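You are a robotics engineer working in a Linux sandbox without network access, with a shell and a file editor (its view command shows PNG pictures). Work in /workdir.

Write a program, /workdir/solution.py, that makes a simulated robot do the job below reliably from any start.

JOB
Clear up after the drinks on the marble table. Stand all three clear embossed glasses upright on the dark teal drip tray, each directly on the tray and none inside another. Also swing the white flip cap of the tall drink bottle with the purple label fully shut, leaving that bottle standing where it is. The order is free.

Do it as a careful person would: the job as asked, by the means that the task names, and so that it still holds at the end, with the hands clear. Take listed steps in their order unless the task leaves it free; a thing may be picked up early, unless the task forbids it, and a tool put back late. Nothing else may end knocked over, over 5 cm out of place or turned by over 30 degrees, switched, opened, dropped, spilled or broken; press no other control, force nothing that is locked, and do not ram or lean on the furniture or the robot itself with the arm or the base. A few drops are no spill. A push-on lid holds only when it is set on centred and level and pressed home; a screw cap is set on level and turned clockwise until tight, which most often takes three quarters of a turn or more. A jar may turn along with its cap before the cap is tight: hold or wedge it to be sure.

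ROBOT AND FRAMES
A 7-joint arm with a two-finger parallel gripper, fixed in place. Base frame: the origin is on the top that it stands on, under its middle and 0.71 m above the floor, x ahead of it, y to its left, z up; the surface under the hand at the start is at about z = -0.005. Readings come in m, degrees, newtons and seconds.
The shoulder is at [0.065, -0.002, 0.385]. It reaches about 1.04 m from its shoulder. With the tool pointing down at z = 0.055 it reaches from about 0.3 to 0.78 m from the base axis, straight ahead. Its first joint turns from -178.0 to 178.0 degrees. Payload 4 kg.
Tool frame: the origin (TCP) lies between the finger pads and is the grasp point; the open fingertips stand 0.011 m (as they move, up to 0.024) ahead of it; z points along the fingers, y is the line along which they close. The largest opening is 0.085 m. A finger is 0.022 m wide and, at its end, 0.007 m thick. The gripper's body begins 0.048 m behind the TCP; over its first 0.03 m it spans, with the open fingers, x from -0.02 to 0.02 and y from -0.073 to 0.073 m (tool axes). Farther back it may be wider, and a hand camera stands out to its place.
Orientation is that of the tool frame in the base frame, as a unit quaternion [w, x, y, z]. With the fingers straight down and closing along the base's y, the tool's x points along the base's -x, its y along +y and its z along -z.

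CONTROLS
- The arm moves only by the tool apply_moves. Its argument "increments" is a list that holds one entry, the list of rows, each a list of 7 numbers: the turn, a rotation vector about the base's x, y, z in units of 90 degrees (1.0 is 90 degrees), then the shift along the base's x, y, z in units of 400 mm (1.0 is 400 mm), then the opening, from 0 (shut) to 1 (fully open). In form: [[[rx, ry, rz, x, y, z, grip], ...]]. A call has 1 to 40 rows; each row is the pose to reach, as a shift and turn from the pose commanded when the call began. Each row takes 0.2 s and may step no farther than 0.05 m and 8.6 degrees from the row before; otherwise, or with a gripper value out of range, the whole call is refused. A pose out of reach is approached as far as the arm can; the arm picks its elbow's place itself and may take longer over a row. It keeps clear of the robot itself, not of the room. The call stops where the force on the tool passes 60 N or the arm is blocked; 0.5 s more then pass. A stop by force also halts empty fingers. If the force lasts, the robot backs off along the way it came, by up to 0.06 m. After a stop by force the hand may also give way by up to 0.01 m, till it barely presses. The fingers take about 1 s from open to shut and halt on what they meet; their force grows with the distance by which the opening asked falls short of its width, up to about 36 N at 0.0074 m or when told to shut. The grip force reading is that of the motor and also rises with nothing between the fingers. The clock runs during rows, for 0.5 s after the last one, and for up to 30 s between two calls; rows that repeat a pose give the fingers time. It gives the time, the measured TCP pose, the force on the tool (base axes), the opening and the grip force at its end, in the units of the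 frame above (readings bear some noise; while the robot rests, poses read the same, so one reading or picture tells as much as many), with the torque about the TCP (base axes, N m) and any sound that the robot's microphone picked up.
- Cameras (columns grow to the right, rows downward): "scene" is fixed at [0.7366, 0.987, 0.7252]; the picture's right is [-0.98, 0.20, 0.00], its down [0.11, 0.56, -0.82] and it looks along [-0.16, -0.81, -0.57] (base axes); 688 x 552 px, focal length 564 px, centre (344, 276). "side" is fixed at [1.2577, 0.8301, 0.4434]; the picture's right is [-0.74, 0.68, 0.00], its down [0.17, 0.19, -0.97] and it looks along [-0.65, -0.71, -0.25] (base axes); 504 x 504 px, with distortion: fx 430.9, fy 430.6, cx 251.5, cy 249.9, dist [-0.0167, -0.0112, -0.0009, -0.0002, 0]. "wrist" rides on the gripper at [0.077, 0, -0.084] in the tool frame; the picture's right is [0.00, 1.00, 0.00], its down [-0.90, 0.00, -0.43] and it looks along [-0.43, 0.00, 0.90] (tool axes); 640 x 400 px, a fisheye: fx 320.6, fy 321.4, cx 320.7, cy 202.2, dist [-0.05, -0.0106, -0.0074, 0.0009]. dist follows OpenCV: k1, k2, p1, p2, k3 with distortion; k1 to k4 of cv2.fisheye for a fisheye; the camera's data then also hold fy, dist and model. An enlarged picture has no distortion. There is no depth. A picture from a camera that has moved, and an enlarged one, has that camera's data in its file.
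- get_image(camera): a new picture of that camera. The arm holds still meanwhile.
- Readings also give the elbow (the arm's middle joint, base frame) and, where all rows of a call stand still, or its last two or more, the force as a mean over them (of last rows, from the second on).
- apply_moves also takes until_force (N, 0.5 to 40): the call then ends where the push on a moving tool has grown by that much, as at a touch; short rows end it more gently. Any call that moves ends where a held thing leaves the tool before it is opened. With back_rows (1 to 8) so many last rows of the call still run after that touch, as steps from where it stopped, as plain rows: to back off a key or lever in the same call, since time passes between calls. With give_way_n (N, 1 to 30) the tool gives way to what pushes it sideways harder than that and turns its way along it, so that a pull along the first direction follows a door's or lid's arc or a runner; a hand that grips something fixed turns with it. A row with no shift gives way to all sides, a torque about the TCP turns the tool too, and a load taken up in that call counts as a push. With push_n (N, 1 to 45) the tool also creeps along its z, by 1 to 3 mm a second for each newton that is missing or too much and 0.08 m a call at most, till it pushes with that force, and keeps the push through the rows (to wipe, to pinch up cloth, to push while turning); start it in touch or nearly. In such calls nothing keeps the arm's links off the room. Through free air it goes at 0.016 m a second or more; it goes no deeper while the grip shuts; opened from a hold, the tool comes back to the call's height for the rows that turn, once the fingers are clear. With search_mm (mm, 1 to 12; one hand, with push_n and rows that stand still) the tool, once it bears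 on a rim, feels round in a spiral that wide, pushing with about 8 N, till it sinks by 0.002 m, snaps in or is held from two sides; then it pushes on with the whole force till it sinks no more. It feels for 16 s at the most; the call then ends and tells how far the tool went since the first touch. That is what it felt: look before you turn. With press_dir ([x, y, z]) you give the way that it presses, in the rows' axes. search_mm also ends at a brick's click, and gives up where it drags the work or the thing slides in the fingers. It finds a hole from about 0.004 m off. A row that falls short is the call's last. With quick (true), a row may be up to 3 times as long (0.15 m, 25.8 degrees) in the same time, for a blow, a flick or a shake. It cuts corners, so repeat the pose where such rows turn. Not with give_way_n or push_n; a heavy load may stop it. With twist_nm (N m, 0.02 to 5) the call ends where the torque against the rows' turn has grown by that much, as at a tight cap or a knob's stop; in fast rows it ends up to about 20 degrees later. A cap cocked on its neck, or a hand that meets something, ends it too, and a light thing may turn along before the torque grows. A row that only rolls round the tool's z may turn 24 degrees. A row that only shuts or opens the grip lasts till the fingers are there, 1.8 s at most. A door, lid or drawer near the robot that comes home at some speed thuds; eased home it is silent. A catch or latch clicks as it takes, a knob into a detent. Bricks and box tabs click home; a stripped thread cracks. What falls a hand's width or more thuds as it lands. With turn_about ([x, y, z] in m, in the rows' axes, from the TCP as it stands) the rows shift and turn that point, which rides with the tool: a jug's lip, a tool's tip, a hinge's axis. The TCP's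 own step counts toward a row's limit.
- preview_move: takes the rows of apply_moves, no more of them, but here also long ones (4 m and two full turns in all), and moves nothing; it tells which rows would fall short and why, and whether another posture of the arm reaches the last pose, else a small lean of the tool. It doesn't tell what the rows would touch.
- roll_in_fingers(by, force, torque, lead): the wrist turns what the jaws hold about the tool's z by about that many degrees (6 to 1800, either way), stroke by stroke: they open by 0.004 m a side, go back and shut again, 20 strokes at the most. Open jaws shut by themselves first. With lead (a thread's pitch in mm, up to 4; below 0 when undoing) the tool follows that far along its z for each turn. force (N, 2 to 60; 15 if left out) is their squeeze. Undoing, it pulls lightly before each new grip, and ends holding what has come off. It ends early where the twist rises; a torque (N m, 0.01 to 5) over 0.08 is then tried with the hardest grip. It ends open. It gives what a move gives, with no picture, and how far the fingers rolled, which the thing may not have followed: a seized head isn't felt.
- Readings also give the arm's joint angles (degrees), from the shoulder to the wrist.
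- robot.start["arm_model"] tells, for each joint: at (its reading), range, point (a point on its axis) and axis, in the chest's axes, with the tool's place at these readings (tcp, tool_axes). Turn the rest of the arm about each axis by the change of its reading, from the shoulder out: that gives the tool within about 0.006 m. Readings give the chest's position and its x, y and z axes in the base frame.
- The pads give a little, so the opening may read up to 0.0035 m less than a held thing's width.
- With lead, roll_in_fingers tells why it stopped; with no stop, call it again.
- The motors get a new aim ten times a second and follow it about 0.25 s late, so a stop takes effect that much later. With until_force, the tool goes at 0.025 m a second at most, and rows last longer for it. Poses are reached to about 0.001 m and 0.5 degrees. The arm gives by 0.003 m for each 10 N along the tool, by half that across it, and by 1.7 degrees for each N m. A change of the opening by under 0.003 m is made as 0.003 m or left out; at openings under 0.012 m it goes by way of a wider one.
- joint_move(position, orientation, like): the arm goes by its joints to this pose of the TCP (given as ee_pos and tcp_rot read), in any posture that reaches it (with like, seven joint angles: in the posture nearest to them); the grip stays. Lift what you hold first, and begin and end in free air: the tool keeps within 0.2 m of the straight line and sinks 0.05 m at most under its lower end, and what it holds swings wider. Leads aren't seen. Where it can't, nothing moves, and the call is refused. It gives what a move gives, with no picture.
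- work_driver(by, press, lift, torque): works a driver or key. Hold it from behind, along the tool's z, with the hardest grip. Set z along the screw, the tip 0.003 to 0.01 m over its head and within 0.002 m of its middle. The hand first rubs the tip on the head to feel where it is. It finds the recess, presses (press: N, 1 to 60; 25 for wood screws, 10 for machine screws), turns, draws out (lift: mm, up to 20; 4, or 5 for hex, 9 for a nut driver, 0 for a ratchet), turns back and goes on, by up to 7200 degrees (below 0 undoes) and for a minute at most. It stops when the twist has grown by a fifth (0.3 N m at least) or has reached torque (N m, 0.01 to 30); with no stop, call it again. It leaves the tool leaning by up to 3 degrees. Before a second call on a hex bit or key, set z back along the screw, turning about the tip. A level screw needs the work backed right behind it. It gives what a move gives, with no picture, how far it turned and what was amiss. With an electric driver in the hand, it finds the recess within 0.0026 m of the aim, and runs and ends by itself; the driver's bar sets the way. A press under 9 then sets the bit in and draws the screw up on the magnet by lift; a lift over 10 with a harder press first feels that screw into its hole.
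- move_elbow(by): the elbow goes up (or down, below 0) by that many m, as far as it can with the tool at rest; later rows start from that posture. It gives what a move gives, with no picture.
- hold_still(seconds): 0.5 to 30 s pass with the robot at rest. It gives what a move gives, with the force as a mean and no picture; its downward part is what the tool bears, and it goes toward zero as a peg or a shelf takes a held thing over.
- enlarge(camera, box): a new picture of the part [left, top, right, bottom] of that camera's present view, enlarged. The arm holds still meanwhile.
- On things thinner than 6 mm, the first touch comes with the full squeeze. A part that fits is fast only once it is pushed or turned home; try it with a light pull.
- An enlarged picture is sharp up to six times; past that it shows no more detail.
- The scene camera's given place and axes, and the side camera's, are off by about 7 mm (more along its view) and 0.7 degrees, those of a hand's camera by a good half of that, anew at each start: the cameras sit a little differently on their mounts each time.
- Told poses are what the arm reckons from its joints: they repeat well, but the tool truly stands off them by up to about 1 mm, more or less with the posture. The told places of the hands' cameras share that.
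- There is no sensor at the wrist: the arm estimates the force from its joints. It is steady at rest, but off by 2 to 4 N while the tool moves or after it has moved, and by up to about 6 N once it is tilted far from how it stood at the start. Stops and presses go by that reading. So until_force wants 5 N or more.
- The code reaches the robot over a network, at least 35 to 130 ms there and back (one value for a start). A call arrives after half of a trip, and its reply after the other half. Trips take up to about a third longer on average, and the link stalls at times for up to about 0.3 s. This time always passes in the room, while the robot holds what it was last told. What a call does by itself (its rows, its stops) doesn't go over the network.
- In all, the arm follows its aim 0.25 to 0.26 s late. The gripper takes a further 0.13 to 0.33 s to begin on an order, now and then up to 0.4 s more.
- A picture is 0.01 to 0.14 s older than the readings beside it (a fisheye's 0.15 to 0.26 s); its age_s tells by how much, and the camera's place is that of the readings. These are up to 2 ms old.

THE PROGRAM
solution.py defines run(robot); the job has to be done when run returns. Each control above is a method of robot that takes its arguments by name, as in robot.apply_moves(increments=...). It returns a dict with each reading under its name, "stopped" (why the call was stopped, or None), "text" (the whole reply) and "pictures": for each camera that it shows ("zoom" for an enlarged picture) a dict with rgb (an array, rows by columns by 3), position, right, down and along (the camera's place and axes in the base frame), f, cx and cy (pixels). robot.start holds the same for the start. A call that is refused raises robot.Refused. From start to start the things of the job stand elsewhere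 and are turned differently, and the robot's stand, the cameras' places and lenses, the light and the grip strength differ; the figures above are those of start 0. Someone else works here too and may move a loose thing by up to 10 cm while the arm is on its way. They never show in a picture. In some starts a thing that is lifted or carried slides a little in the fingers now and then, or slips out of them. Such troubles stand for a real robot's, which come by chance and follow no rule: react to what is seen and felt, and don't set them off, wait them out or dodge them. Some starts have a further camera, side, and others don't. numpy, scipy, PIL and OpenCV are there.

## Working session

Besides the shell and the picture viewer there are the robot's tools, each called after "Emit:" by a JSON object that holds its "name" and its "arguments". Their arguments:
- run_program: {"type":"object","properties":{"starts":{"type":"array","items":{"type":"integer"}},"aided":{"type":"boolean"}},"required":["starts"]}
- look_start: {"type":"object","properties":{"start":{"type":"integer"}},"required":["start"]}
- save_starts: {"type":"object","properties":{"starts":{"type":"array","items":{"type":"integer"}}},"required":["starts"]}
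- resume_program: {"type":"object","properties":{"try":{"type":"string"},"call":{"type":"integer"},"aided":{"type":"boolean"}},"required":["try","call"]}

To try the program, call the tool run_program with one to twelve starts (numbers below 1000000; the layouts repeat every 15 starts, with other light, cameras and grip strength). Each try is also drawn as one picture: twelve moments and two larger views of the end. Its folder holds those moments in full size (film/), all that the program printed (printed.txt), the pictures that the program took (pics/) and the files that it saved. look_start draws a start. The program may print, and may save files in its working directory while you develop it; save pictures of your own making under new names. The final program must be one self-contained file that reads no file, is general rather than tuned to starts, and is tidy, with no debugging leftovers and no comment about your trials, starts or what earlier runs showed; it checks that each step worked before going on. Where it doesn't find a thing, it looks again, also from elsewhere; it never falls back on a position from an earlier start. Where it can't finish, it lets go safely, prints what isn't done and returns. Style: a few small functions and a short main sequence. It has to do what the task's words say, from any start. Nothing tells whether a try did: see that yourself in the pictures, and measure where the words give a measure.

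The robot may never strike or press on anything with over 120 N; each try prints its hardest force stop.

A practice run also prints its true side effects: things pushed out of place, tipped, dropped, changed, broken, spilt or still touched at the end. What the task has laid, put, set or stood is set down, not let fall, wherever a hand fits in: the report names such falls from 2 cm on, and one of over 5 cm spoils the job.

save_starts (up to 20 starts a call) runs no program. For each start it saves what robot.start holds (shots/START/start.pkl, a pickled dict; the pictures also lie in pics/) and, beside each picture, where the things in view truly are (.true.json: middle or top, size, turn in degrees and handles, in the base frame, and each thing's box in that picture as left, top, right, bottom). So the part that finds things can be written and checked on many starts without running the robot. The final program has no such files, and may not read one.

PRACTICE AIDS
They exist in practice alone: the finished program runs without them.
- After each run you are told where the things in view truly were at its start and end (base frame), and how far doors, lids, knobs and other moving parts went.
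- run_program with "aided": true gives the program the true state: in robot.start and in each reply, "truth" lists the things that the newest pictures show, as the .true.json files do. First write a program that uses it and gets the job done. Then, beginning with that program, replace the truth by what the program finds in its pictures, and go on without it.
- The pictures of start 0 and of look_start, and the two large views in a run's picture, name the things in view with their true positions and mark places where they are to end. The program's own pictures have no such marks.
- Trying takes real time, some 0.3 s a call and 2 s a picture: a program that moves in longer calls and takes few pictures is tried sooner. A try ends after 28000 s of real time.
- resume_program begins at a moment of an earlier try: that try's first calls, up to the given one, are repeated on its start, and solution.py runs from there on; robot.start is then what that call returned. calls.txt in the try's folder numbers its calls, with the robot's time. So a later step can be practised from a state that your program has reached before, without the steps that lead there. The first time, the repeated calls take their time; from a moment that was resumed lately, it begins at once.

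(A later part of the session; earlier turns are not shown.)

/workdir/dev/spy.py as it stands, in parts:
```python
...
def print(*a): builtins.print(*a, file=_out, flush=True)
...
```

Emit:
{"name": "run_program", "arguments": {"starts": [30000,41011,52022,63033,74044,85055,96066,107077,118088,129099,140110,151121]}}

```text
start 30000: the program ran to its end; ended at 217 s after 154 calls; force stops 0; side effects: none; picture: runs/028_start30000/film.png
truly, at the start (base frame, m): embossed glass middle [0.524, 0.356, 0.049], turned -83.0 degrees; drip tray middle [0.305, 0.212, 0.005], turned -149.0 degrees; embossed glass middle [0.732, 0.451, 0.049], turned -131.0 degrees; embossed glass middle [0.784, 0.214, 0.049], turned -89.0 degrees; bottle flip cap middle [0.96, -0.007, 0.207], turned to 128.0 degrees (shut 0.0, open 150.0)
truly, at the end (base frame, m): embossed glass middle [0.223, 0.197, 0.052], turned -71.0 degrees; drip tray middle [0.305, 0.212, 0.005], turned -149.0 degrees; embossed glass middle [0.353, 0.276, 0.052], turned -122.0 degrees; embossed glass middle [0.318, 0.186, 0.052], turned 9.0 degrees; bottle flip cap middle [0.986, 0.025, 0.208], turned to -0.0 degrees (shut 0.0, open 150.0)
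truly, parts that move: bottle flip cap turns from 0 (shut) to 150 (open) degrees: 128 at the start, -0 to 128 on the way, -0 at the end; tea box flap turns from 0 (shut) to 160 (open) degrees: 79.9 at the start, 79.9 to 79.9 on the way, 79.9 at the end

start 41011: the program ran to its end; ended at 214 s after 152 calls; force stops 0; side effects: none; picture: runs/028_start41011/film.png
truly, at the start (base frame, m): embossed glass middle [0.491, 0.221, 0.045], turned 125.0 degrees; drip tray middle [0.373, 0.021, 0.001], turned 80.0 degrees; embossed glass middle [0.737, 0.028, 0.045], turned -153.0 degrees; embossed glass middle [0.718, 0.253, 0.045], turned 122.0 degrees; bottle flip cap middle [0.907, -0.159, 0.203], turned to 128.0 degrees (shut 0.0, open 150.0)
truly, at the end (base frame, m): embossed glass middle [0.393, -0.057, 0.048], turned 84.0 degrees; drip tray middle [0.373, 0.021, 0.001], turned 80.0 degrees; embossed glass middle [0.345, 0.027, 0.048], turned -163.0 degrees; embossed glass middle [0.418, 0.092, 0.048], turned 105.0 degrees; bottle flip cap middle [0.936, -0.13, 0.204], turned to -0.0 degrees (shut 0.0, open 150.0); folded paper middle [0.349, -0.235, -0.001], its own corners [[0.276, -0.2, -0.007], [0.358, -0.269, -0.007], [0.382, -0.223, -0.007], [0.278, -0.195, -0.007]], 100% lying open; folded paper middle [0.223, -0.223, -0.002], its own corners [[0.268, -0.178, 0.006], [0.174, -0.263, -0.007], [0.179, -0.268, -0.007], [0.271, -0.182, 0.006]], 100% lying open
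truly, parts that move: bottle flip cap turns from 0 (shut) to 150 (open) degrees: 128 at the start, -0 to 128 on the way, -0 at the end; tea box flap turns from 0 (shut) to 160 (open) degrees: 79.9 at the start, 79.9 to 79.9 on the way, 79.9 at the end

start 52022: the program ran to its end; ended at 226 s after 154 calls; force stops 0; side effects: none; picture: runs/028_start52022/film.png
truly, at the start (base frame, m): embossed glass middle [0.57, 0.441, 0.051], turned 130.0 degrees; drip tray middle [0.332, 0.202, 0.007], turned 176.0 degrees; embossed glass middle [0.768, 0.217, 0.051], turned 122.0 degrees; embossed glass middle [0.902, 0.138, 0.051], turned -122.0 degrees; bottle flip cap middle [0.953, -0.031, 0.209], turned to 128.0 degrees (shut 0.0, open 150.0); tea box flap middle [0.482, -0.324, 0.277], turned to 79.9 degrees (shut 0.0, open 160.0)
truly, at the end (base frame, m): embossed glass middle [0.257, 0.238, 0.054], turned 142.0 degrees; drip tray middle [0.332, 0.202, 0.007], turned 176.0 degrees; embossed glass middle [0.328, 0.173, 0.054], turned -170.0 degrees; embossed glass middle [0.408, 0.226, 0.054], turned -90.0 degrees; bottle flip cap middle [0.981, 0.0, 0.21], turned to -0.0 degrees (shut 0.0, open 150.0)
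truly, parts that move: bottle flip cap turns from 0 (shut) to 150 (open) degrees: 128 at the start, -0 to 128 on the way, -0 at the end; tea box flap turns from 0 (shut) to 160 (open) degrees: 79.9 at the start, 79.9 to 79.9 on the way, 79.9 at the end; left table drawer slides from 0 (shut) to 440 (open) mm: 0 at the start, 0 to 0 on the way, 0 at the end

start 63033: the program ran to its end; ended at 215 s after 154 calls; force stops 0; side effects: none; picture: runs/028_start63033/film.png
truly, at the start (base frame, m): embossed glass middle [0.649, 0.366, 0.046], turned 11.0 degrees; drip tray middle [0.507, -0.009, 0.001], turned -127.0 degrees; embossed glass middle [0.661, 0.158, 0.046], turned 151.0 degrees; embossed glass middle [0.815, 0.211, 0.046], turned 112.0 degrees; bottle flip cap middle [0.958, -0.119, 0.204], turned to 128.0 degrees (shut 0.0, open 150.0); tea box flap middle [0.465, -0.374, 0.272], turned to 79.9 degrees (shut 0.0, open 160.0); tall tea box middle [0.461, -0.402, 0.117], turned -98.0 degrees; shopping bag middle [0.402, -0.416, 0.073]; wafer box middle [0.393, -0.461, 0.07], turned -136.0 degrees; cracker box middle [0.347, -0.499, 0.06], turned -136.0 degrees; folded paper middle [0.303, -0.304, -0.001], its own corners [[0.359, -0.26, 0.004], [0.244, -0.343, -0.005], [0.248, -0.349, -0.005], [0.362, -0.265, 0.004]], 100% lying open; folded paper middle [0.4, -0.184, -0.001], its own corners [[0.326, -0.148, -0.006], [0.407, -0.218, -0.006], [0.432, -0.173, -0.006], [0.329, -0.143, -0.006]], 100% lying open; folded paper middle [0.295, -0.235, 0.001], its own corners [[0.26, -0.185, -0.001], [0.297, -0.271, -0.001], [0.327, -0.251, -0.004], [0.264, -0.182, -0.001]], 100% lying open; folded paper middle [0.285, -0.273,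 -0.003], its own corners [[0.344, -0.234, -0.006], [0.243, -0.279, -0.006], [0.261, -0.309, -0.006], [0.347, -0.239, -0.006]], 100% lying open; folded paper middle [0.256, -0.273, 0.004], its own corners [[0.207, -0.23, 0.005], [0.301, -0.321, 0.006], [0.306, -0.315, 0.006], [0.211, -0.227, 0.004]], 100% lying open; glass rack middle [0.672, -0.218, 0.108], turned -136.0 degrees
truly, at the end (base frame, m): embossed glass middle [0.579, 0.032, 0.049], turned -26.0 degrees; drip tray middle [0.508, -0.009, 0.001], turned -127.0 degrees; embossed glass middle [0.487, -0.087, 0.049], turned 113.0 degrees; embossed glass middle [0.485, 0.009, 0.049], turned 123.0 degrees; bottle flip cap middle [0.988, -0.091, 0.205], turned to -0.0 degrees (shut 0.0, open 150.0); tea box flap middle [0.465, -0.374, 0.272], turned to 79.9 degrees (shut 0.0, open 160.0); glass rack middle [0.672, -0.218, 0.108], turned -136.0 degrees; folded paper middle [0.4, -0.184, -0.001], its own corners [[0.326, -0.148, -0.006], [0.407, -0.218, -0.006], [0.432, -0.173, -0.006], [0.329, -0.143, -0.006]], 100% lying open; folded paper middle [0.274, -0.169, -0.001], its own corners [[0.319, -0.125, 0.006], [0.224, -0.209, -0.006], [0.229, -0.214, -0.006], [0.323, -0.129, 0.006]], 100% lying open; empty cake cup middle [0.827, -0.068, 0.012], turned -131.0 degrees; desiccant sachet middle [0.806, -0.117, -0.003]
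truly, parts that move: bottle flip cap turns from 0 (shut) to 150 (open) degrees: 128 at the start, -0 to 128 on the way, -0 at the end; tea box flap turns from 0 (shut) to 160 (open) degrees: 79.9 at the start, 79.9 to 79.9 on the way, 79.9 at the end

start 74044: the program ran to its end; ended at 191 s after 137 calls; force stops 0; side effects: none; picture: runs/028_start74044/film.png
truly, at the start (base frame, m): embossed glass middle [0.327, 0.296, 0.044], turned -142.0 degrees; drip tray middle [0.379, 0.112, 0.0], turned 50.0 degrees; embossed glass middle [0.649, 0.08, 0.044], turned -30.0 degrees; embossed glass middle [0.559, 0.237, 0.044], turned -142.0 degrees; bottle flip cap middle [0.828, -0.116, 0.202], turned to 128.0 degrees (shut 0.0, open 150.0)
truly, at the end (base frame, m): embossed glass middle [0.354, 0.035, 0.047], turned 176.0 degrees; drip tray middle [0.379, 0.112, 0.0], turned 50.0 degrees; embossed glass middle [0.454, 0.152, 0.047], turned -17.0 degrees; embossed glass middle [0.357, 0.129, 0.047], turned -146.0 degrees; bottle flip cap middle [0.853, -0.084, 0.203], turned to -0.0 degrees (shut 0.0, open 150.0)
truly, parts that move: bottle flip cap turns from 0 (shut) to 150 (open) degrees: 128 at the start, -0 to 128 on the way, -0 at the end; tea box flap turns from 0 (shut) to 160 (open) degrees: 79.9 at the start, 79.9 to 79.9 on the way, 79.9 at the end; left table drawer slides from 0 (shut) to 440 (open) mm: 0 at the start, 0 to 0 on the way, 0 at the end

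start 85055: the program ran to its end; ended at 205 s after 137 calls; force stops 0; side effects: none; picture: runs/028_start85055/film.png
truly, at the start (base frame, m): embossed glass middle [0.176, 0.648, 0.047], turned 143.0 degrees; drip tray middle [0.149, 0.351, 0.003], turned 1.0 degrees; embossed glass middle [0.332, 0.64, 0.047], turned -57.0 degrees; embossed glass middle [0.52, 0.542, 0.047], turned -80.0 degrees; bottle flip cap middle [0.748, 0.542, 0.205], turned to 128.0 degrees (shut 0.0, open 150.0); tea box flap middle [0.59, 0.01, 0.273], turned to 79.9 degrees (shut 0.0, open 160.0); glass rack middle [0.621, 0.268, 0.11], turned -90.0 degrees
truly, at the end (base frame, m): embossed glass middle [0.148, 0.32, 0.05], turned 162.0 degrees; drip tray middle [0.149, 0.351, 0.003], turned 1.0 degrees; embossed glass middle [0.07, 0.379, 0.05], turned 6.0 degrees; embossed glass middle [0.224, 0.383, 0.05], turned -83.0 degrees; bottle flip cap middle [0.748, 0.583, 0.206], turned to -0.0 degrees (shut 0.0, open 150.0)
truly, parts that move: bottle flip cap turns from 0 (shut) to 150 (open) degrees: 128 at the start, -0 to 128 on the way, -0 at the end; tea box flap turns from 0 (shut) to 160 (open) degrees: 79.9 at the start, 79.9 to 79.9 on the way, 79.9 at the end

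start 96066: the program ran to its end; ended at 233 s after 169 calls; force stops 0; side effects: none; picture: runs/028_start96066/film.png
truly, at the start (base frame, m): embossed glass middle [0.675, 0.226, 0.044], turned 5.0 degrees; drip tray middle [0.356, 0.178, 0.0], turned -128.0 degrees; embossed glass middle [0.702, 0.382, 0.044], turned 126.0 degrees; embossed glass middle [0.811, 0.493, 0.044], turned -72.0 degrees; bottle flip cap middle [0.96, -0.022, 0.202], turned to 128.0 degrees (shut 0.0, open 150.0)
truly, at the end (base frame, m): embossed glass middle [0.333, 0.099, 0.047], turned 16.0 degrees; drip tray middle [0.356, 0.178, 0.0], turned -128.0 degrees; embossed glass middle [0.333, 0.195, 0.047], turned 130.0 degrees; embossed glass middle [0.424, 0.217, 0.047], turned -70.0 degrees; bottle flip cap middle [0.986, 0.01, 0.203], turned to -0.0 degrees (shut 0.0, open 150.0)
truly, parts that move: bottle flip cap turns from 0 (shut) to 150 (open) degrees: 128 at the start, -0 to 128 on the way, -0 at the end; tea box flap turns from 0 (shut) to 160 (open) degrees: 79.9 at the start, 79.9 to 79.9 on the way, 79.9 at the end; left table drawer slides from 0 (shut) to 440 (open) mm: 0 at the start, 0 to 0 on the way, 0 at the end

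start 107077: the program ran to its end; ended at 220 s after 153 calls; force stops 0; side effects: none; picture: runs/028_start107077/film.png
truly, at the start (base frame, m): embossed glass middle [0.22, 0.265, 0.046], turned -56.0 degrees; drip tray middle [0.167, -0.288, 0.001], turned 158.0 degrees; embossed glass middle [0.442, 0.122, 0.046], turned 21.0 degrees; embossed glass middle [0.361, 0.281, 0.046], turned -43.0 degrees; bottle flip cap middle [0.757, 0.051, 0.204], turned to 128.0 degrees (shut 0.0, open 150.0)
truly, at the end (base frame, m): embossed glass middle [0.231, -0.344, 0.049], turned 179.0 degrees; drip tray middle [0.167, -0.288, 0.001], turned 158.0 degrees; embossed glass middle [0.089, -0.288, 0.049], turned -74.0 degrees; embossed glass middle [0.18, -0.259, 0.049], turned -154.0 degrees; bottle flip cap middle [0.756, 0.092, 0.205], turned to -0.0 degrees (shut 0.0, open 150.0); folded paper middle [0.325, -0.483, -0.001], its own corners [[0.324, -0.42, 0.007], [0.32, -0.546, -0.006], [0.328, -0.546, -0.006], [0.33, -0.42, 0.007]], 100% lying open; folded paper middle [0.422, -0.401, 0.0], its own corners [[0.346, -0.429, -0.006], [0.453, -0.419, -0.006], [0.436, -0.369, -0.006], [0.344, -0.424, -0.006]], 100% lying open; folded paper middle [0.388, -0.512, 0.002], its own corners [[0.327, -0.504, -0.001], [0.415, -0.536, -0.001], [0.422, -0.5, -0.003], [0.328, -0.498, -0.001]], 100% lying open; folded paper middle [0.374, -0.53, -0.003], its own corners [[0.388, -0.469, -0.006], [0.354, -0.589, 0.001], [0.361, -0.591, 0.001], [0.393, -0.471, -0.006]], 100% lying open
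truly, parts that move: bottle flip cap turns from 0 (shut) to 150 (open) degrees: 128 at the start, -0 to 128 on the way, -0 at the end; tea box flap turns from 0 (shut) to 160 (open) degrees: 79.9 at the start, 79.9 to 79.9 on the way, 79.9 at the end

start 118088: the program ran to its end; ended at 249 s after 171 calls; force stops 0; side effects: none; picture: runs/028_start118088/film.png
truly, at the start (base frame, m): embossed glass middle [0.575, 0.25, 0.047], turned 68.0 degrees; drip tray middle [0.346, 0.167, 0.002], turned -140.0 degrees; embossed glass middle [0.879, 0.023, 0.047], turned -41.0 degrees; embossed glass middle [0.868, 0.193, 0.047], turned -26.0 degrees; bottle flip cap middle [0.954, -0.151, 0.205], turned to 128.0 degrees (shut 0.0, open 150.0); tea box flap middle [0.449, -0.383, 0.273], turned to 79.9 degrees (shut 0.0, open 160.0); tall tea box middle [0.444, -0.41, 0.118], turned -100.0 degrees; shopping bag middle [0.384, -0.422, 0.074]; wafer box middle [0.373, -0.466, 0.071], turned -138.0 degrees
truly, at the end (base frame, m): embossed glass middle [0.305, 0.097, 0.05], turned 66.0 degrees; drip tray middle [0.346, 0.167, 0.002], turned -140.0 degrees; embossed glass middle [0.422, 0.193, 0.05], turned -6.0 degrees; embossed glass middle [0.326, 0.191, 0.05], turned -21.0 degrees; bottle flip cap middle [0.985, -0.123, 0.206], turned to -0.0 degrees (shut 0.0, open 150.0)
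truly, parts that move: bottle flip cap turns from 0 (shut) to 150 (open) degrees: 128 at the start, -0 to 128 on the way, -0 at the end; tea box flap turns from 0 (shut) to 160 (open) degrees: 79.9 at the start, 79.9 to 79.9 on the way, 79.9 at the end

start 129099: the program ran to its end; ended at 228 s after 154 calls; force stops 0; side effects: none; picture: runs/028_start129099/film.png
truly, at the start (base frame, m): embossed glass middle [0.621, 0.321, 0.043], turned -62.0 degrees; drip tray middle [0.325, 0.182, -0.001], turned 4.0 degrees; embossed glass middle [0.716, 0.033, 0.043], turned -65.0 degrees; embossed glass middle [0.816, 0.245, 0.043], turned -142.0 degrees; bottle flip cap middle [0.942, -0.103, 0.201], turned to 128.0 degrees (shut 0.0, open 150.0); glass rack middle [0.655, -0.201, 0.106], turned -136.0 degrees; tea box flap middle [0.448, -0.357, 0.269], turned to 79.9 degrees (shut 0.0, open 160.0)
truly, at the end (base frame, m): embossed glass middle [0.251, 0.206, 0.046], turned -53.0 degrees; drip tray middle [0.325, 0.182, -0.001], turned 4.0 degrees; embossed glass middle [0.33, 0.15, 0.046], turned -70.0 degrees; embossed glass middle [0.401, 0.216, 0.046], turned -99.0 degrees; bottle flip cap middle [0.971, -0.075, 0.202], turned to -0.0 degrees (shut 0.0, open 150.0)
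truly, parts that move: bottle flip cap turns from 0 (shut) to 150 (open) degrees: 128 at the start, -0 to 128 on the way, -0 at the end; tea box flap turns from 0 (shut) to 160 (open) degrees: 79.9 at the start, 79.9 to 79.9 on the way, 79.9 at the end

start 140110: the program ran to its end; ended at 246 s after 171 calls; force stops 0; side effects: none; picture: runs/028_start140110/film.png
truly, at the start (base frame, m): embossed glass middle [0.663, 0.501, 0.051], turned 71.0 degrees; drip tray middle [0.348, 0.156, 0.006], turned 0.0 degrees; embossed glass middle [0.657, 0.162, 0.051], turned 50.0 degrees; embossed glass middle [0.806, 0.173, 0.051], turned 70.0 degrees; bottle flip cap middle [0.948, -0.088, 0.209], turned to 128.0 degrees (shut 0.0, open 150.0)
truly, at the end (base frame, m): embossed glass middle [0.423, 0.185, 0.054], turned 90.0 degrees; drip tray middle [0.348, 0.156, 0.006], turned 0.0 degrees; embossed glass middle [0.273, 0.186, 0.054], turned 65.0 degrees; embossed glass middle [0.347, 0.127, 0.054], turned 90.0 degrees; bottle flip cap middle [0.978, -0.059, 0.21], turned to -0.0 degrees (shut 0.0, open 150.0); folded paper middle [0.263, -0.137, 0.004], its own corners [[0.308, -0.093, 0.012], [0.214, -0.177, -0.001], [0.218, -0.182, -0.001], [0.312, -0.097, 0.012]], 100% lying open
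truly, parts that move: bottle flip cap turns from 0 (shut) to 150 (open) degrees: 128 at the start, -0 to 128 on the way, -0 at the end; tea box flap turns from 0 (shut) to 160 (open) degrees: 79.9 at the start, 79.9 to 79.9 on the way, 79.9 at the end; left table drawer slides from 0 (shut) to 440 (open) mm: 0 at the start, 0 to 0 on the way, 0 at the end

start 151121: the program ran to its end; ended at 228 s after 152 calls; force stops 0; side effects: none; picture: runs/028_start151121/film.png
truly, at the start (base frame, m): embossed glass middle [0.327, 0.124, 0.043], turned -68.0 degrees; drip tray middle [0.114, -0.341, -0.001], turned 73.0 degrees; embossed glass middle [0.512, 0.099, 0.043], turned 125.0 degrees; embossed glass middle [0.35, 0.271, 0.043], turned -115.0 degrees; bottle flip cap middle [0.757, -0.036, 0.201], turned to 128.0 degrees (shut 0.0, open 150.0); glass rack middle [0.617, -0.304, 0.105], turned -92.0 degrees; tea box flap middle [0.574, -0.56, 0.269], turned to 79.9 degrees (shut 0.0, open 160.0); empty cake cup middle [0.627, -0.089, 0.009], turned -87.0 degrees; desiccant sachet middle [0.645, -0.139, -0.005]; folded paper middle [0.396, -0.467, -0.003], its own corners [[0.318, -0.491, -0.009], [0.425, -0.487, -0.009], [0.412, -0.436, -0.009], [0.316, -0.486, -0.009]], 100% lying open
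truly, at the end (base frame, m): embossed glass middle [0.12, -0.421, 0.046], turned 176.0 degrees; drip tray middle [0.114, -0.341, -0.001], turned 73.0 degrees; embossed glass middle [0.085, -0.332, 0.046], turned 28.0 degrees; embossed glass middle [0.164, -0.277, 0.046], turned 132.0 degrees; bottle flip cap middle [0.759, 0.005, 0.202], turned to -0.0 degrees (shut 0.0, open 150.0); folded paper middle [0.294, -0.543, -0.004], its own corners [[0.297, -0.48, 0.004], [0.285, -0.606, -0.009], [0.292, -0.606, -0.009], [0.302, -0.48, 0.004]], 100% lying open; folded paper middle [0.396, -0.467, -0.003], its own corners [[0.318, -0.491, -0.009], [0.425, -0.487, -0.009], [0.412, -0.436, -0.009], [0.316, -0.486, -0.009]], 100% lying open
truly, parts that move: bottle flip cap turns from 0 (shut) to 150 (open) degrees: 128 at the start, -0 to 128 on the way, -0 at the end; tea box flap turns from 0 (shut) to 160 (open) degrees: 79.9 at the start, 79.9 to 79.9 on the way, 79.9 at the end
```

```bash
cd /workdir; cat > dev/ends.py <<'E'
import sys,glob,cv2,numpy as np
tiles=[]
for d in sorted(glob.glob(f'runs/{sys.argv[1]}_*'),key=lambda s:int(s.split('start')[1])):
    z=sorted(glob.glob(d+'/pics/*_zoom.png'))
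    a=cv2.resize(cv2.imread(z[-1]),(260,260)); b=cv2.resize(cv2.imread(z[3]),(260,260))[:,50:210]
    t=np.hstack([a,b]); t=np.clip(t*(120/t.mean()),0,255).astype(np.uint8)
    cv2.putText(t,d.split('start')[1],(4,18),0,0.6,(0,255,255),2); tiles.append(t)
    print(d, repr(open(d+'/printed.txt').read()))
while len(tiles)%3: tiles.append(tiles[0]*0)
cv2.imwrite('dev/ends.png',np.vstack([np.hstack(tiles[i:i+3]) for i in range(0,len(tiles),3)]))
E
python3 dev/ends.py 028
```

```text
runs/028_start30000 ''
runs/028_start41011 ''
runs/028_start52022 ''
runs/028_start63033 ''
runs/028_start74044 ''
runs/028_start85055 ''
runs/028_start96066 ''
runs/028_start107077 ''
runs/028_start118088 ''
runs/028_start129099 ''
runs/028_start140110 ''
runs/028_start151121 ''
```

View /workdir/dev/ends.png

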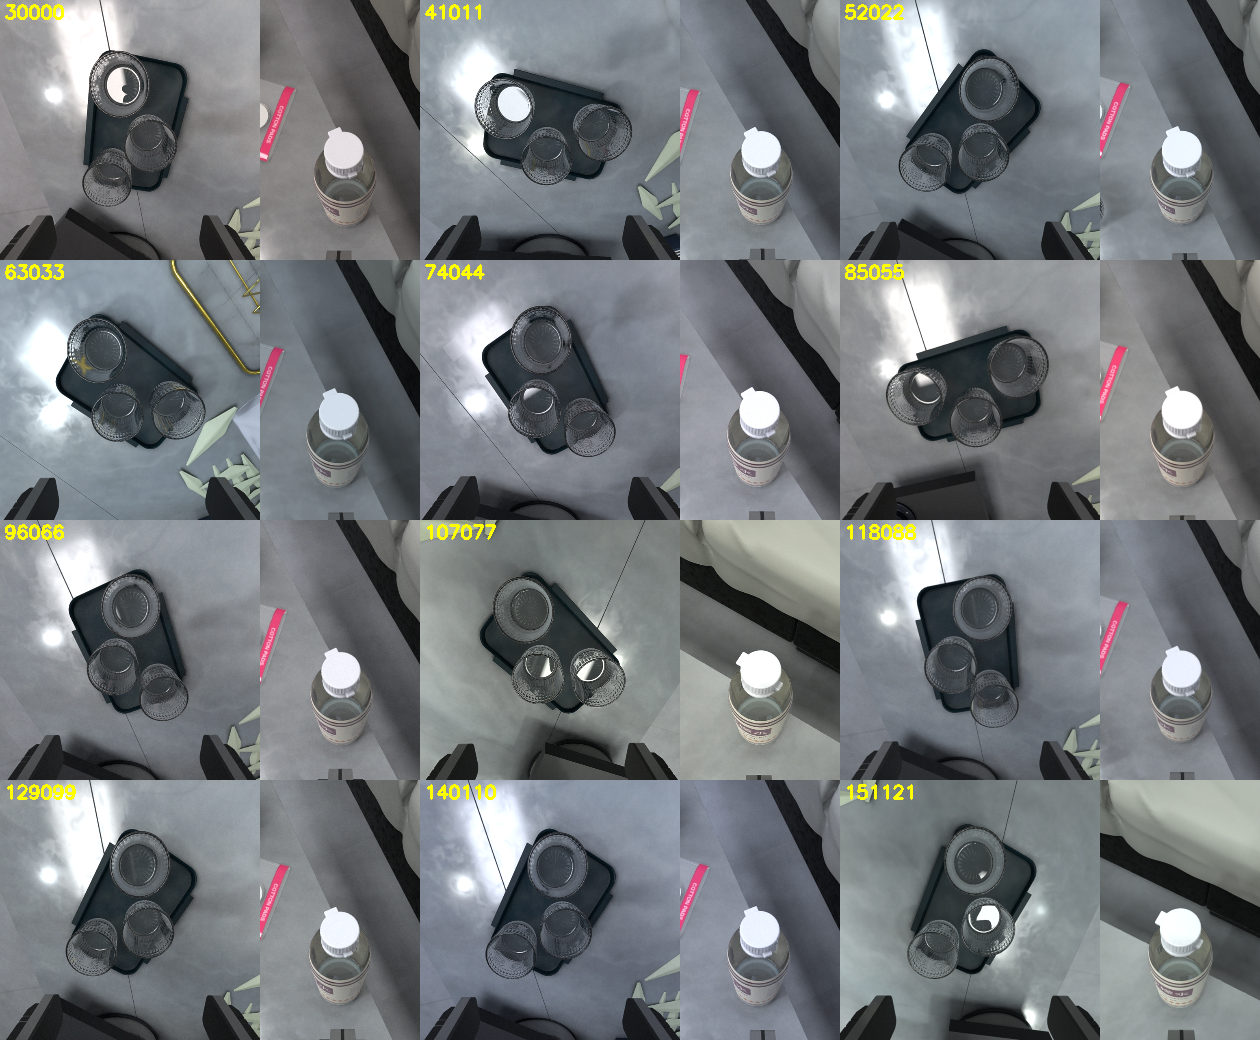

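Emit:
{"name": "run_program", "arguments": {"starts": [162132,173143,184154,300002,411021,522023,633037,744041,855057,866068,877079,988080]}}

```text
start 162132: the program ran to its end; ended at 205 s after 137 calls; force stops 0; side effects: none; picture: runs/029_start162132/film.png
truly, at the start (base frame, m): embossed glass middle [0.587, 0.01, 0.043], turned -150.0 degrees; drip tray middle [0.354, 0.139, -0.001], turned -98.0 degrees; embossed glass middle [0.744, -0.075, 0.043], turned -60.0 degrees; embossed glass middle [0.636, 0.288, 0.043], turned 15.0 degrees; bottle flip cap middle [0.81, -0.236, 0.201], turned to 128.0 degrees (shut 0.0, open 150.0)
truly, at the end (base frame, m): embossed glass middle [0.319, 0.14, 0.046], turned -117.0 degrees; drip tray middle [0.354, 0.139, -0.001], turned -98.0 degrees; embossed glass middle [0.39, 0.206, 0.046], turned -32.0 degrees; embossed glass middle [0.37, 0.056, 0.046], turned 21.0 degrees; bottle flip cap middle [0.84, -0.208, 0.202], turned to -0.0 degrees (shut 0.0, open 150.0)
truly, parts that move: bottle flip cap turns from 0 (shut) to 150 (open) degrees: 128 at the start, -0 to 128 on the way, -0 at the end; tea box flap turns from 0 (shut) to 160 (open) degrees: 79.9 at the start, 79.9 to 79.9 on the way, 79.9 at the end

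start 173143: the program ran to its end; ended at 223 s after 155 calls; force stops 0; side effects: none; picture: runs/029_start173143/film.png
truly, at the start (base frame, m): embossed glass middle [0.113, 0.786, 0.05], turned 126.0 degrees; drip tray middle [0.213, 0.266, 0.006], turned -86.0 degrees; embossed glass middle [0.416, 0.523, 0.05], turned 96.0 degrees; embossed glass middle [0.305, 0.5, 0.05], turned -112.0 degrees; bottle flip cap middle [0.712, 0.565, 0.208], turned to 128.0 degrees (shut 0.0, open 150.0); tea box flap middle [0.58, 0.026, 0.276], turned to 79.9 degrees (shut 0.0, open 160.0); glass rack middle [0.598, 0.285, 0.113], turned -87.0 degrees
truly, at the end (base frame, m): embossed glass middle [0.237, 0.345, 0.053], turned 119.0 degrees; drip tray middle [0.213, 0.266, 0.006], turned -86.0 degrees; embossed glass middle [0.183, 0.264, 0.053], turned 96.0 degrees; embossed glass middle [0.248, 0.193, 0.053], turned -152.0 degrees; bottle flip cap middle [0.71, 0.606, 0.209], turned to -0.0 degrees (shut 0.0, open 150.0); folded paper middle [0.394, 0.101, 0.004], its own corners [[0.319, 0.07, -0.002], [0.425, 0.085, -0.002], [0.407, 0.134, -0.002], [0.317, 0.075, -0.002]], 100% lying open; folded paper middle [0.3, 0.016, 0.003], its own corners [[0.297, 0.079, 0.011], [0.297, -0.047, -0.002], [0.305, -0.047, -0.002], [0.302, 0.079, 0.011]], 100% lying open; tea box flap middle [0.58, 0.026, 0.276], turned to 79.9 degrees (shut 0.0, open 160.0)
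truly, parts that move: bottle flip cap turns from 0 (shut) to 150 (open) degrees: 128 at the start, -0 to 128 on the way, -0 at the end; tea box flap turns from 0 (shut) to 160 (open) degrees: 79.9 at the start, 79.9 to 79.9 on the way, 79.9 at the end

start 184154: the program ran to its end; ended at 188 s after 137 calls; force stops 0; side effects: none; picture: runs/029_start184154/film.png
truly, at the start (base frame, m): embossed glass middle [0.225, 0.512, 0.045], turned -126.0 degrees; drip tray middle [0.369, 0.152, 0.0], turned -78.0 degrees; embossed glass middle [0.282, 0.381, 0.045], turned 61.0 degrees; embossed glass middle [0.512, 0.454, 0.045], turned -115.0 degrees; bottle flip cap middle [0.801, 0.298, 0.203], turned to 128.0 degrees (shut 0.0, open 150.0)
truly, at the end (base frame, m): embossed glass middle [0.381, 0.236, 0.048], turned -164.0 degrees; drip tray middle [0.369, 0.152, 0.0], turned -78.0 degrees; embossed glass middle [0.413, 0.085, 0.048], turned 15.0 degrees; embossed glass middle [0.338, 0.147, 0.048], turned -153.0 degrees; bottle flip cap middle [0.805, 0.339, 0.204], turned to -0.0 degrees (shut 0.0, open 150.0); glass rack middle [0.647, 0.038, 0.107], turned -95.0 degrees; folded paper middle [0.418, -0.113, -0.002], its own corners [[0.339, -0.133, -0.007], [0.446, -0.134, -0.007], [0.435, -0.083, -0.007], [0.337, -0.128, -0.007]], 100% lying open; empty cake cup middle [0.668, 0.252, 0.011], turned -90.0 degrees
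truly, parts that move: bottle flip cap turns from 0 (shut) to 150 (open) degrees: 128 at the start, -0 to 128 on the way, -0 at the end; tea box flap turns from 0 (shut) to 160 (open) degrees: 79.9 at the start, 79.9 to 79.9 on the way, 79.9 at the end

start 300002: the program ran to its end; ended at 226 s after 154 calls; force stops 0; side effects: none; picture: runs/029_start300002/film.png
truly, at the start (base frame, m): embossed glass middle [0.57, 0.441, 0.042], turned 130.0 degrees; drip tray middle [0.332, 0.202, -0.002], turned 176.0 degrees; embossed glass middle [0.768, 0.217, 0.042], turned 122.0 degrees; embossed glass middle [0.902, 0.138, 0.042], turned -122.0 degrees; bottle flip cap middle [0.953, -0.031, 0.2], turned to 128.0 degrees (shut 0.0, open 150.0); tea box flap middle [0.482, -0.324, 0.268], turned to 79.9 degrees (shut 0.0, open 160.0); tall tea box middle [0.481, -0.353, 0.113], turned -93.0 degrees; shopping bag middle [0.423, -0.372, 0.069]; wafer box middle [0.417, -0.417, 0.067], turned -131.0 degrees; cracker box middle [0.375, -0.459, 0.057], turned -131.0 degrees; folded paper middle [0.316, -0.268, -0.005], its own corners [[0.368, -0.22, 0.001], [0.26, -0.312, -0.009], [0.264, -0.317, -0.009], [0.371, -0.224, 0.001]], 100% lying open; folded paper middle [0.402, -0.141, -0.004], its own corners [[0.326, -0.11, -0.01], [0.412, -0.174, -0.01], [0.433, -0.126, -0.01], [0.328, -0.105, -0.01]], 100% lying open; glass rack middle [0.676, -0.152, 0.105], turned -131.0 degrees; folded paper middle [0.302, -0.2, -0.002], its own corners [[0.262, -0.153, -0.004], [0.306, -0.235, -0.005], [0.335, -0.213, -0.007], [0.267, -0.15, -0.005]], 100% lying open; folded paper middle [0.295, -0.239, -0.007], its own corners [[0.35, -0.195, -0.01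], [0.253, -0.248, -0.01], [0.274, -0.276, -0.01], [0.354, -0.199, -0.01]], 100% lying open; folded paper middle [0.266, -0.241, 0.001], its own corners [[0.214, -0.202, 0.001], [0.314, -0.285, 0.003], [0.319, -0.279, 0.002], [0.217, -0.198, 0.001]], 100% lying open
truly, at the end (base frame, m): embossed glass middle [0.26, 0.235, 0.045], turned 127.0 degrees; drip tray middle [0.332, 0.202, -0.002], turned 176.0 degrees; embossed glass middle [0.331, 0.171, 0.045], turned -173.0 degrees; embossed glass middle [0.41, 0.224, 0.045], turned -91.0 degrees; bottle flip cap middle [0.981, 0.0, 0.201], turned to -0.0 degrees (shut 0.0, open 150.0)
truly, parts that move: bottle flip cap turns from 0 (shut) to 150 (open) degrees: 128 at the start, -0 to 128 on the way, -0 at the end; tea box flap turns from 0 (shut) to 160 (open) degrees: 79.9 at the start, 79.9 to 79.9 on the way, 79.9 at the end; left table drawer slides from 0 (shut) to 440 (open) mm: 0 at the start, 0 to 0 on the way, 0 at the end

start 411021: the program ran to its end; ended at 221 s after 154 calls; force stops 0; side effects: none; picture: runs/029_start411021/film.png
truly, at the start (base frame, m): embossed glass middle [0.675, 0.226, 0.049], turned 5.0 degrees; drip tray middle [0.356, 0.178, 0.004], turned -128.0 degrees; embossed glass middle [0.702, 0.382, 0.049], turned 126.0 degrees; embossed glass middle [0.811, 0.493, 0.049], turned -72.0 degrees; bottle flip cap middle [0.96, -0.022, 0.206], turned to 128.0 degrees (shut 0.0, open 150.0); tea box flap middle [0.504, -0.339, 0.275], turned to 79.9 degrees (shut 0.0, open 160.0); tall tea box middle [0.505, -0.368, 0.12], turned -90.0 degrees; shopping bag middle [0.448, -0.39, 0.076]; wafer box middle [0.445, -0.435, 0.073], turned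 -128.0 degrees; cracker box middle [0.404, -0.479, 0.063], turned -128.0 degrees; folded paper middle [0.335, -0.292, 0.001], its own corners [[0.385, -0.241, 0.007], [0.281, -0.338, -0.003], [0.287, -0.343, -0.003], [0.389, -0.245, 0.007]], 100% lying open; folded paper middle [0.415, -0.16, 0.002], its own corners [[0.338, -0.134, -0.003], [0.427, -0.193, -0.003], [0.446, -0.144, -0.003], [0.34, -0.128, -0.003]], 100% lying open; folded paper middle [0.318, -0.224, 0.004], its own corners [[0.276, -0.179, 0.002], [0.324, -0.26, 0.002], [0.352, -0.236, -0.001], [0.28, -0.176, 0.002]], 100% lying open; folded paper middle [0.313, -0.263, -0.001], its own corners [[0.366, -0.217, -0.003], [0.272, -0.274, -0.003], [0.294, -0.301, -0.003], [0.37, -0.221, -0.003]], 100% lying open; folded paper middle [0.284, -0.267, 0.007], its own corners [[0.23, -0.231, 0.008], [0.335, -0.308, 0.009], [0.339, -0.302, 0.009], [0.233, -0.227, 0.007]], 100% lying open; glass rack middle [0.69, -0.157, 0.111], turned -128.0 degrees
truly, at the end (base frame, m): embossed glass middle [0.332, 0.102, 0.051], turned 10.0 degrees; drip tray middle [0.356, 0.178, 0.004], turned -128.0 degrees; embossed glass middle [0.333, 0.197, 0.051], turned 69.0 degrees; embossed glass middle [0.427, 0.224, 0.051], turned -76.0 degrees; bottle flip cap middle [0.986, 0.01, 0.208], turned to -0.0 degrees (shut 0.0, open 150.0)
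truly, parts that move: bottle flip cap turns from 0 (shut) to 150 (open) degrees: 128 at the start, -0 to 128 on the way, -0 at the end; tea box flap turns from 0 (shut) to 160 (open) degrees: 79.9 at the start, 79.9 to 79.9 on the way, 79.9 at the end

start 522023: the program ran to its end; ended at 252 s after 171 calls; force stops 0; side effects: none; picture: runs/029_start522023/film.png
truly, at the start (base frame, m): embossed glass middle [0.575, 0.249, 0.042], turned 68.0 degrees; drip tray middle [0.346, 0.167, -0.002], turned -140.0 degrees; embossed glass middle [0.879, 0.023, 0.042], turned -42.0 degrees; embossed glass middle [0.868, 0.193, 0.042], turned -26.0 degrees; bottle flip cap middle [0.954, -0.151, 0.2], turned to 128.0 degrees (shut 0.0, open 150.0); tea box flap middle [0.449, -0.383, 0.268], turned to 79.9 degrees (shut 0.0, open 160.0); folded paper middle [0.393, -0.191, -0.004], its own corners [[0.321, -0.151, -0.01], [0.399, -0.225, -0.01], [0.426, -0.18, -0.01], [0.324, -0.146, -0.01]], 100% lying open
truly, at the end (base frame, m): embossed glass middle [0.306, 0.094, 0.045], turned 77.0 degrees; drip tray middle [0.346, 0.167, -0.002], turned -140.0 degrees; embossed glass middle [0.422, 0.192, 0.045], turned -27.0 degrees; embossed glass middle [0.329, 0.189, 0.045], turned -11.0 degrees; bottle flip cap middle [0.985, -0.124, 0.201], turned to -0.0 degrees (shut 0.0, open 150.0)
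truly, parts that move: bottle flip cap turns from 0 (shut) to 150 (open) degrees: 128 at the start, -0 to 128 on the way, -0 at the end; tea box flap turns from 0 (shut) to 160 (open) degrees: 79.9 at the start, 79.9 to 79.9 on the way, 79.9 at the end

start 633037: the program ran to its end; ended at 208 s after 137 calls; force stops 0; side effects: none; picture: runs/029_start633037/film.png
truly, at the start (base frame, m): embossed glass middle [0.22, 0.265, 0.044], turned -56.0 degrees; drip tray middle [0.167, -0.288, 0.0], turned 158.0 degrees; embossed glass middle [0.442, 0.122, 0.044], turned 21.0 degrees; embossed glass middle [0.361, 0.281, 0.044], turned -43.0 degrees; bottle flip cap middle [0.757, 0.051, 0.202], turned to 128.0 degrees (shut 0.0, open 150.0); hair tie packet middle [0.549, 0.344, 0.0]
truly, at the end (base frame, m): embossed glass middle [0.226, -0.343, 0.047], turned -178.0 degrees; drip tray middle [0.167, -0.288, 0.0], turned 158.0 degrees; embossed glass middle [0.084, -0.286, 0.047], turned -80.0 degrees; embossed glass middle [0.178, -0.259, 0.047], turned -153.0 degrees; bottle flip cap middle [0.756, 0.092, 0.203], turned to -0.0 degrees (shut 0.0, open 150.0); folded paper middle [0.325, -0.483, -0.002], its own corners [[0.324, -0.42, 0.005], [0.32, -0.546, -0.007], [0.328, -0.546, -0.008], [0.33, -0.42, 0.005]], 100% lying open; folded paper middle [0.422, -0.401, -0.002], its own corners [[0.346, -0.429, -0.008], [0.453, -0.419, -0.008], [0.436, -0.369, -0.008], [0.344, -0.424, -0.007]], 100% lying open; folded paper middle [0.388, -0.512, 0.0], its own corners [[0.327, -0.504, -0.002], [0.415, -0.536, -0.003], [0.422, -0.5, -0.005], [0.328, -0.498, -0.002]], 100% lying open
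truly, parts that move: bottle flip cap turns from 0 (shut) to 150 (open) degrees: 128 at the start, -0 to 128 on the way, -0 at the end; tea box flap turns from 0 (shut) to 160 (open) degrees: 79.9 at the start, 79.9 to 79.9 on the way, 79.9 at the end

start 744041: the program ran to its end; ended at 229 s after 152 calls; force stops 0; side effects: none; picture: runs/029_start744041/film.png
truly, at the start (base frame, m): embossed glass middle [0.327, 0.124, 0.048], turned -68.0 degrees; drip tray middle [0.114, -0.341, 0.003], turned 73.0 degrees; embossed glass middle [0.512, 0.099, 0.048], turned 125.0 degrees; embossed glass middle [0.35, 0.271, 0.048], turned -115.0 degrees; bottle flip cap middle [0.757, -0.036, 0.206], turned to 128.0 degrees (shut 0.0, open 150.0); drink bottle middle [0.759, 0.004, 0.102], turned -92.0 degrees; empty cake cup middle [0.627, -0.089, 0.014], turned -87.0 degrees; hair tie packet middle [0.568, 0.268, 0.003]; desiccant sachet middle [0.645, -0.139, -0.001]; cotton pad middle [0.688, 0.212, 0.006], turned -136.0 degrees; cotton pad bag middle [0.691, 0.212, 0.004]
truly, at the end (base frame, m): embossed glass middle [0.12, -0.422, 0.051], turned -161.0 degrees; drip tray middle [0.114, -0.341, 0.003], turned 73.0 degrees; embossed glass middle [0.084, -0.333, 0.051], turned 27.0 degrees; embossed glass middle [0.162, -0.28, 0.051], turned 132.0 degrees; bottle flip cap middle [0.759, 0.005, 0.207], turned to -0.0 degrees (shut 0.0, open 150.0); folded paper middle [0.294, -0.543, 0.001], its own corners [[0.297, -0.48, 0.008], [0.285, -0.606, -0.004], [0.292, -0.606, -0.004], [0.302, -0.48, 0.008]], 100% lying open; folded paper middle [0.396, -0.467, 0.001], its own corners [[0.318, -0.491, -0.004], [0.425, -0.487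, -0.004], [0.412, -0.436, -0.004], [0.316, -0.486, -0.004]], 100% lying open
truly, parts that move: bottle flip cap turns from 0 (shut) to 150 (open) degrees: 128 at the start, -0 to 128 on the way, -0 at the end; tea box flap turns from 0 (shut) to 160 (open) degrees: 79.9 at the start, 79.9 to 79.9 on the way, 79.9 at the end

start 855057: the program ran to its end; ended at 198 s after 137 calls; force stops 0; side effects: none; picture: runs/029_start855057/film.png
truly, at the start (base frame, m): embossed glass middle [0.587, 0.01, 0.046], turned -150.0 degrees; drip tray middle [0.354, 0.139, 0.001], turned -98.0 degrees; embossed glass middle [0.744, -0.075, 0.046], turned -60.0 degrees; embossed glass middle [0.636, 0.288, 0.046], turned 15.0 degrees; bottle flip cap middle [0.81, -0.236, 0.204], turned to 128.0 degrees (shut 0.0, open 150.0)
truly, at the end (base frame, m): embossed glass middle [0.325, 0.148, 0.049], turned -122.0 degrees; drip tray middle [0.354, 0.139, 0.001], turned -98.0 degrees; embossed glass middle [0.396, 0.214, 0.049], turned -39.0 degrees; embossed glass middle [0.374, 0.065, 0.049], turned 20.0 degrees; bottle flip cap middle [0.84, -0.208, 0.205], turned to -0.0 degrees (shut 0.0, open 150.0)
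truly, parts that move: bottle flip cap turns from 0 (shut) to 150 (open) degrees: 128 at the start, -0 to 128 on the way, -0 at the end; tea box flap turns from 0 (shut) to 160 (open) degrees: 79.9 at the start, 79.9 to 79.9 on the way, 79.9 at the end

start 866068: the program ran to its end; ended at 251 s after 169 calls; force stops 0; side effects: none; picture: runs/029_start866068/film.png
truly, at the start (base frame, m): embossed glass middle [0.113, 0.786, 0.05], turned 126.0 degrees; drip tray middle [0.213, 0.266, 0.005], turned -86.0 degrees; embossed glass middle [0.416, 0.523, 0.05], turned 96.0 degrees; embossed glass middle [0.305, 0.5, 0.05], turned -112.0 degrees; bottle flip cap middle [0.712, 0.565, 0.208], turned to 128.0 degrees (shut 0.0, open 150.0); tea box flap middle [0.58, 0.026, 0.276], turned to 79.9 degrees (shut 0.0, open 160.0); tall tea box middle [0.599, 0.005, 0.121], turned -49.0 degrees; shopping bag middle [0.571, -0.049, 0.077]; wafer box middle [0.598, -0.086, 0.074], turned -87.0 degrees
truly, at the end (base frame, m): embossed glass middle [0.239, 0.343, 0.053], turned 118.0 degrees; drip tray middle [0.213, 0.266, 0.005], turned -86.0 degrees; embossed glass middle [0.25, 0.192, 0.053], turned 96.0 degrees; embossed glass middle [0.186, 0.262, 0.053], turned -114.0 degrees; bottle flip cap middle [0.71, 0.606, 0.209], turned to -0.0 degrees (shut 0.0, open 150.0); folded paper middle [0.394, 0.101, 0.004], its own corners [[0.319, 0.07, -0.002], [0.425, 0.085, -0.002], [0.407, 0.134, -0.002], [0.317, 0.075, -0.002]], 100% lying open; folded paper middle [0.3, 0.016, 0.003], its own corners [[0.297, 0.079, 0.011], [0.297, -0.047, -0.002], [0.305, -0.047, -0.002], [0.302, 0.079, 0.011]], 100% lying open; tea box flap middle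 [0.58, 0.026, 0.276], turned to 79.9 degrees (shut 0.0, open 160.0)
truly, parts that move: bottle flip cap turns from 0 (shut) to 150 (open) degrees: 128 at the start, -0 to 128 on the way, -0 at the end; tea box flap turns from 0 (shut) to 160 (open) degrees: 79.9 at the start, 79.9 to 79.9 on the way, 79.9 at the end

start 877079: the program ran to its end; ended at 201 s after 137 calls; force stops 0; side effects: none; picture: runs/029_start877079/film.png
truly, at the start (base frame, m): embossed glass middle [0.114, -0.255, 0.048], turned -81.0 degrees; drip tray middle [0.471, -0.408, 0.004], turned -33.0 degrees; embossed glass middle [0.247, -0.307, 0.048], turned 106.0 degrees; embossed glass middle [0.359, -0.093, 0.048], turned -70.0 degrees; bottle flip cap middle [0.673, 0.001, 0.206], turned to 128.0 degrees (shut 0.0, open 150.0); drink bottle middle [0.647, 0.033, 0.103], turned -50.0 degrees; cotton pad middle [0.456, 0.14, 0.007], turned -94.0 degrees; tissue sheet middle [0.393, 0.245, 0.05], its own corners [[0.376, 0.288, -0.004], [0.374, 0.287, 0.104], [0.36, 0.217, 0.104], [0.361, 0.219, -0.004]], 6% lying open; cotton pad bag middle [0.457, 0.142, 0.004]; cotton pad middle [0.456, 0.142, 0.003], turned -94.0 degrees; tissue roll middle [0.376, 0.248, 0.054], turned -50.0 degrees; cotton pad middle [0.456, 0.146, 0.0], turned -94.0 degrees; tissue sheet middle [0.367, 0.259, 0.051], its own corners [[0.361, 0.219, -0.004], [0.359, 0.218, 0.104], [0.407, 0.26, 0.106], [0.407, 0.256, -0.001]], 6% lying open; hair tie packet middle [0.328, 0.101, 0.004]
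truly, at the end (base frame, m): embossed glass middle [0.393, -0.39, 0.051], turned -51.0 degrees; drip tray middle [0.471, -0.408, 0.004], turned -33.0 degrees; embossed glass middle [0.521, -0.472, 0.051], turned 122.0 degrees; embossed glass middle [0.49, -0.38, 0.051], turned -92.0 degrees; bottle flip cap middle [0.647, 0.033, 0.207], turned to -0.0 degrees (shut 0.0, open 150.0); glass rack middle [0.748, -0.292, 0.111], turned -50.0 degrees; folded paper middle [0.693, -0.561, 0.002], its own corners [[0.651, -0.631, -0.004], [0.727, -0.556, -0.004], [0.684, -0.527, -0.004], [0.646, -0.628, -0.003]], 100% lying open; empty cake cup middle [0.611, -0.125, 0.014], turned -45.0 degrees
truly, parts that move: bottle flip cap turns from 0 (shut) to 150 (open) degrees: 128 at the start, -0 to 128 on the way, -0 at the end; left table drawer slides from 0 (shut) to 440 (open) mm: 0 at the start, 0 to 0 on the way, 0 at the end

start 988080: the program ran to its end; ended at 224 s after 154 calls; force stops 0; side effects: none; picture: runs/029_start988080/film.png
truly, at the start (base frame, m): embossed glass middle [0.524, 0.355, 0.045], turned -83.0 degrees; drip tray middle [0.305, 0.212, 0.0], turned -149.0 degrees; embossed glass middle [0.732, 0.45, 0.045], turned -131.0 degrees; embossed glass middle [0.784, 0.214, 0.045], turned -89.0 degrees; bottle flip cap middle [0.96, -0.007, 0.203], turned to 128.0 degrees (shut 0.0, open 150.0)
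truly, at the end (base frame, m): embossed glass middle [0.224, 0.196, 0.048], turned -68.0 degrees; drip tray middle [0.305, 0.212, 0.0], turned -149.0 degrees; embossed glass middle [0.356, 0.274, 0.048], turned -127.0 degrees; embossed glass middle [0.32, 0.183, 0.048], turned 1.0 degrees; bottle flip cap middle [0.986, 0.025, 0.204], turned to -0.0 degrees (shut 0.0, open 150.0)
truly, parts that move: bottle flip cap turns from 0 (shut) to 150 (open) degrees: 128 at the start, -0 to 128 on the way, -0 at the end; tea box flap turns from 0 (shut) to 160 (open) degrees: 79.9 at the start, 79.9 to 79.9 on the way, 79.9 at the end; middle table drawer slides from 0 (shut) to 440 (open) mm: 0 at the start, 0 to 0 on the way, 0 at the end; left table drawer slides from 0 (shut) to 440 (open) mm: 0 at the start, 0 to 0 on the way, 0 at the end
```

```bash
cd /workdir; python3 dev/ends.py 029; cmp solution.py dev/final.py && cmp solution.py runs/029_start988080/solution.py && echo same; grep -n "truth\|open(\|print(" solution.py; python3 -c "print(sorted({s%15 for s in [30000, 41011, 52022, 63033, 74044, 85055, 96066, 107077, 118088, 129099, 140110, 151121,162132, 173143, 184154]}))"
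```

```text
runs/029_start162132 ''
runs/029_start173143 ''
runs/029_start184154 ''
runs/029_start300002 ''
runs/029_start411021 ''
runs/029_start522023 ''
runs/029_start633037 ''
runs/029_start744041 ''
runs/029_start855057 ''
runs/029_start866068 ''
runs/029_start877079 ''
runs/029_start988080 ''
same
738:            print("Interrupted:", trouble)
742:    print("Not done:", " and ".join(jobs.values()))
[0, 1, 2, 3, 4, 5, 6, 7, 8, 9, 10, 11, 12, 13, 14]
```

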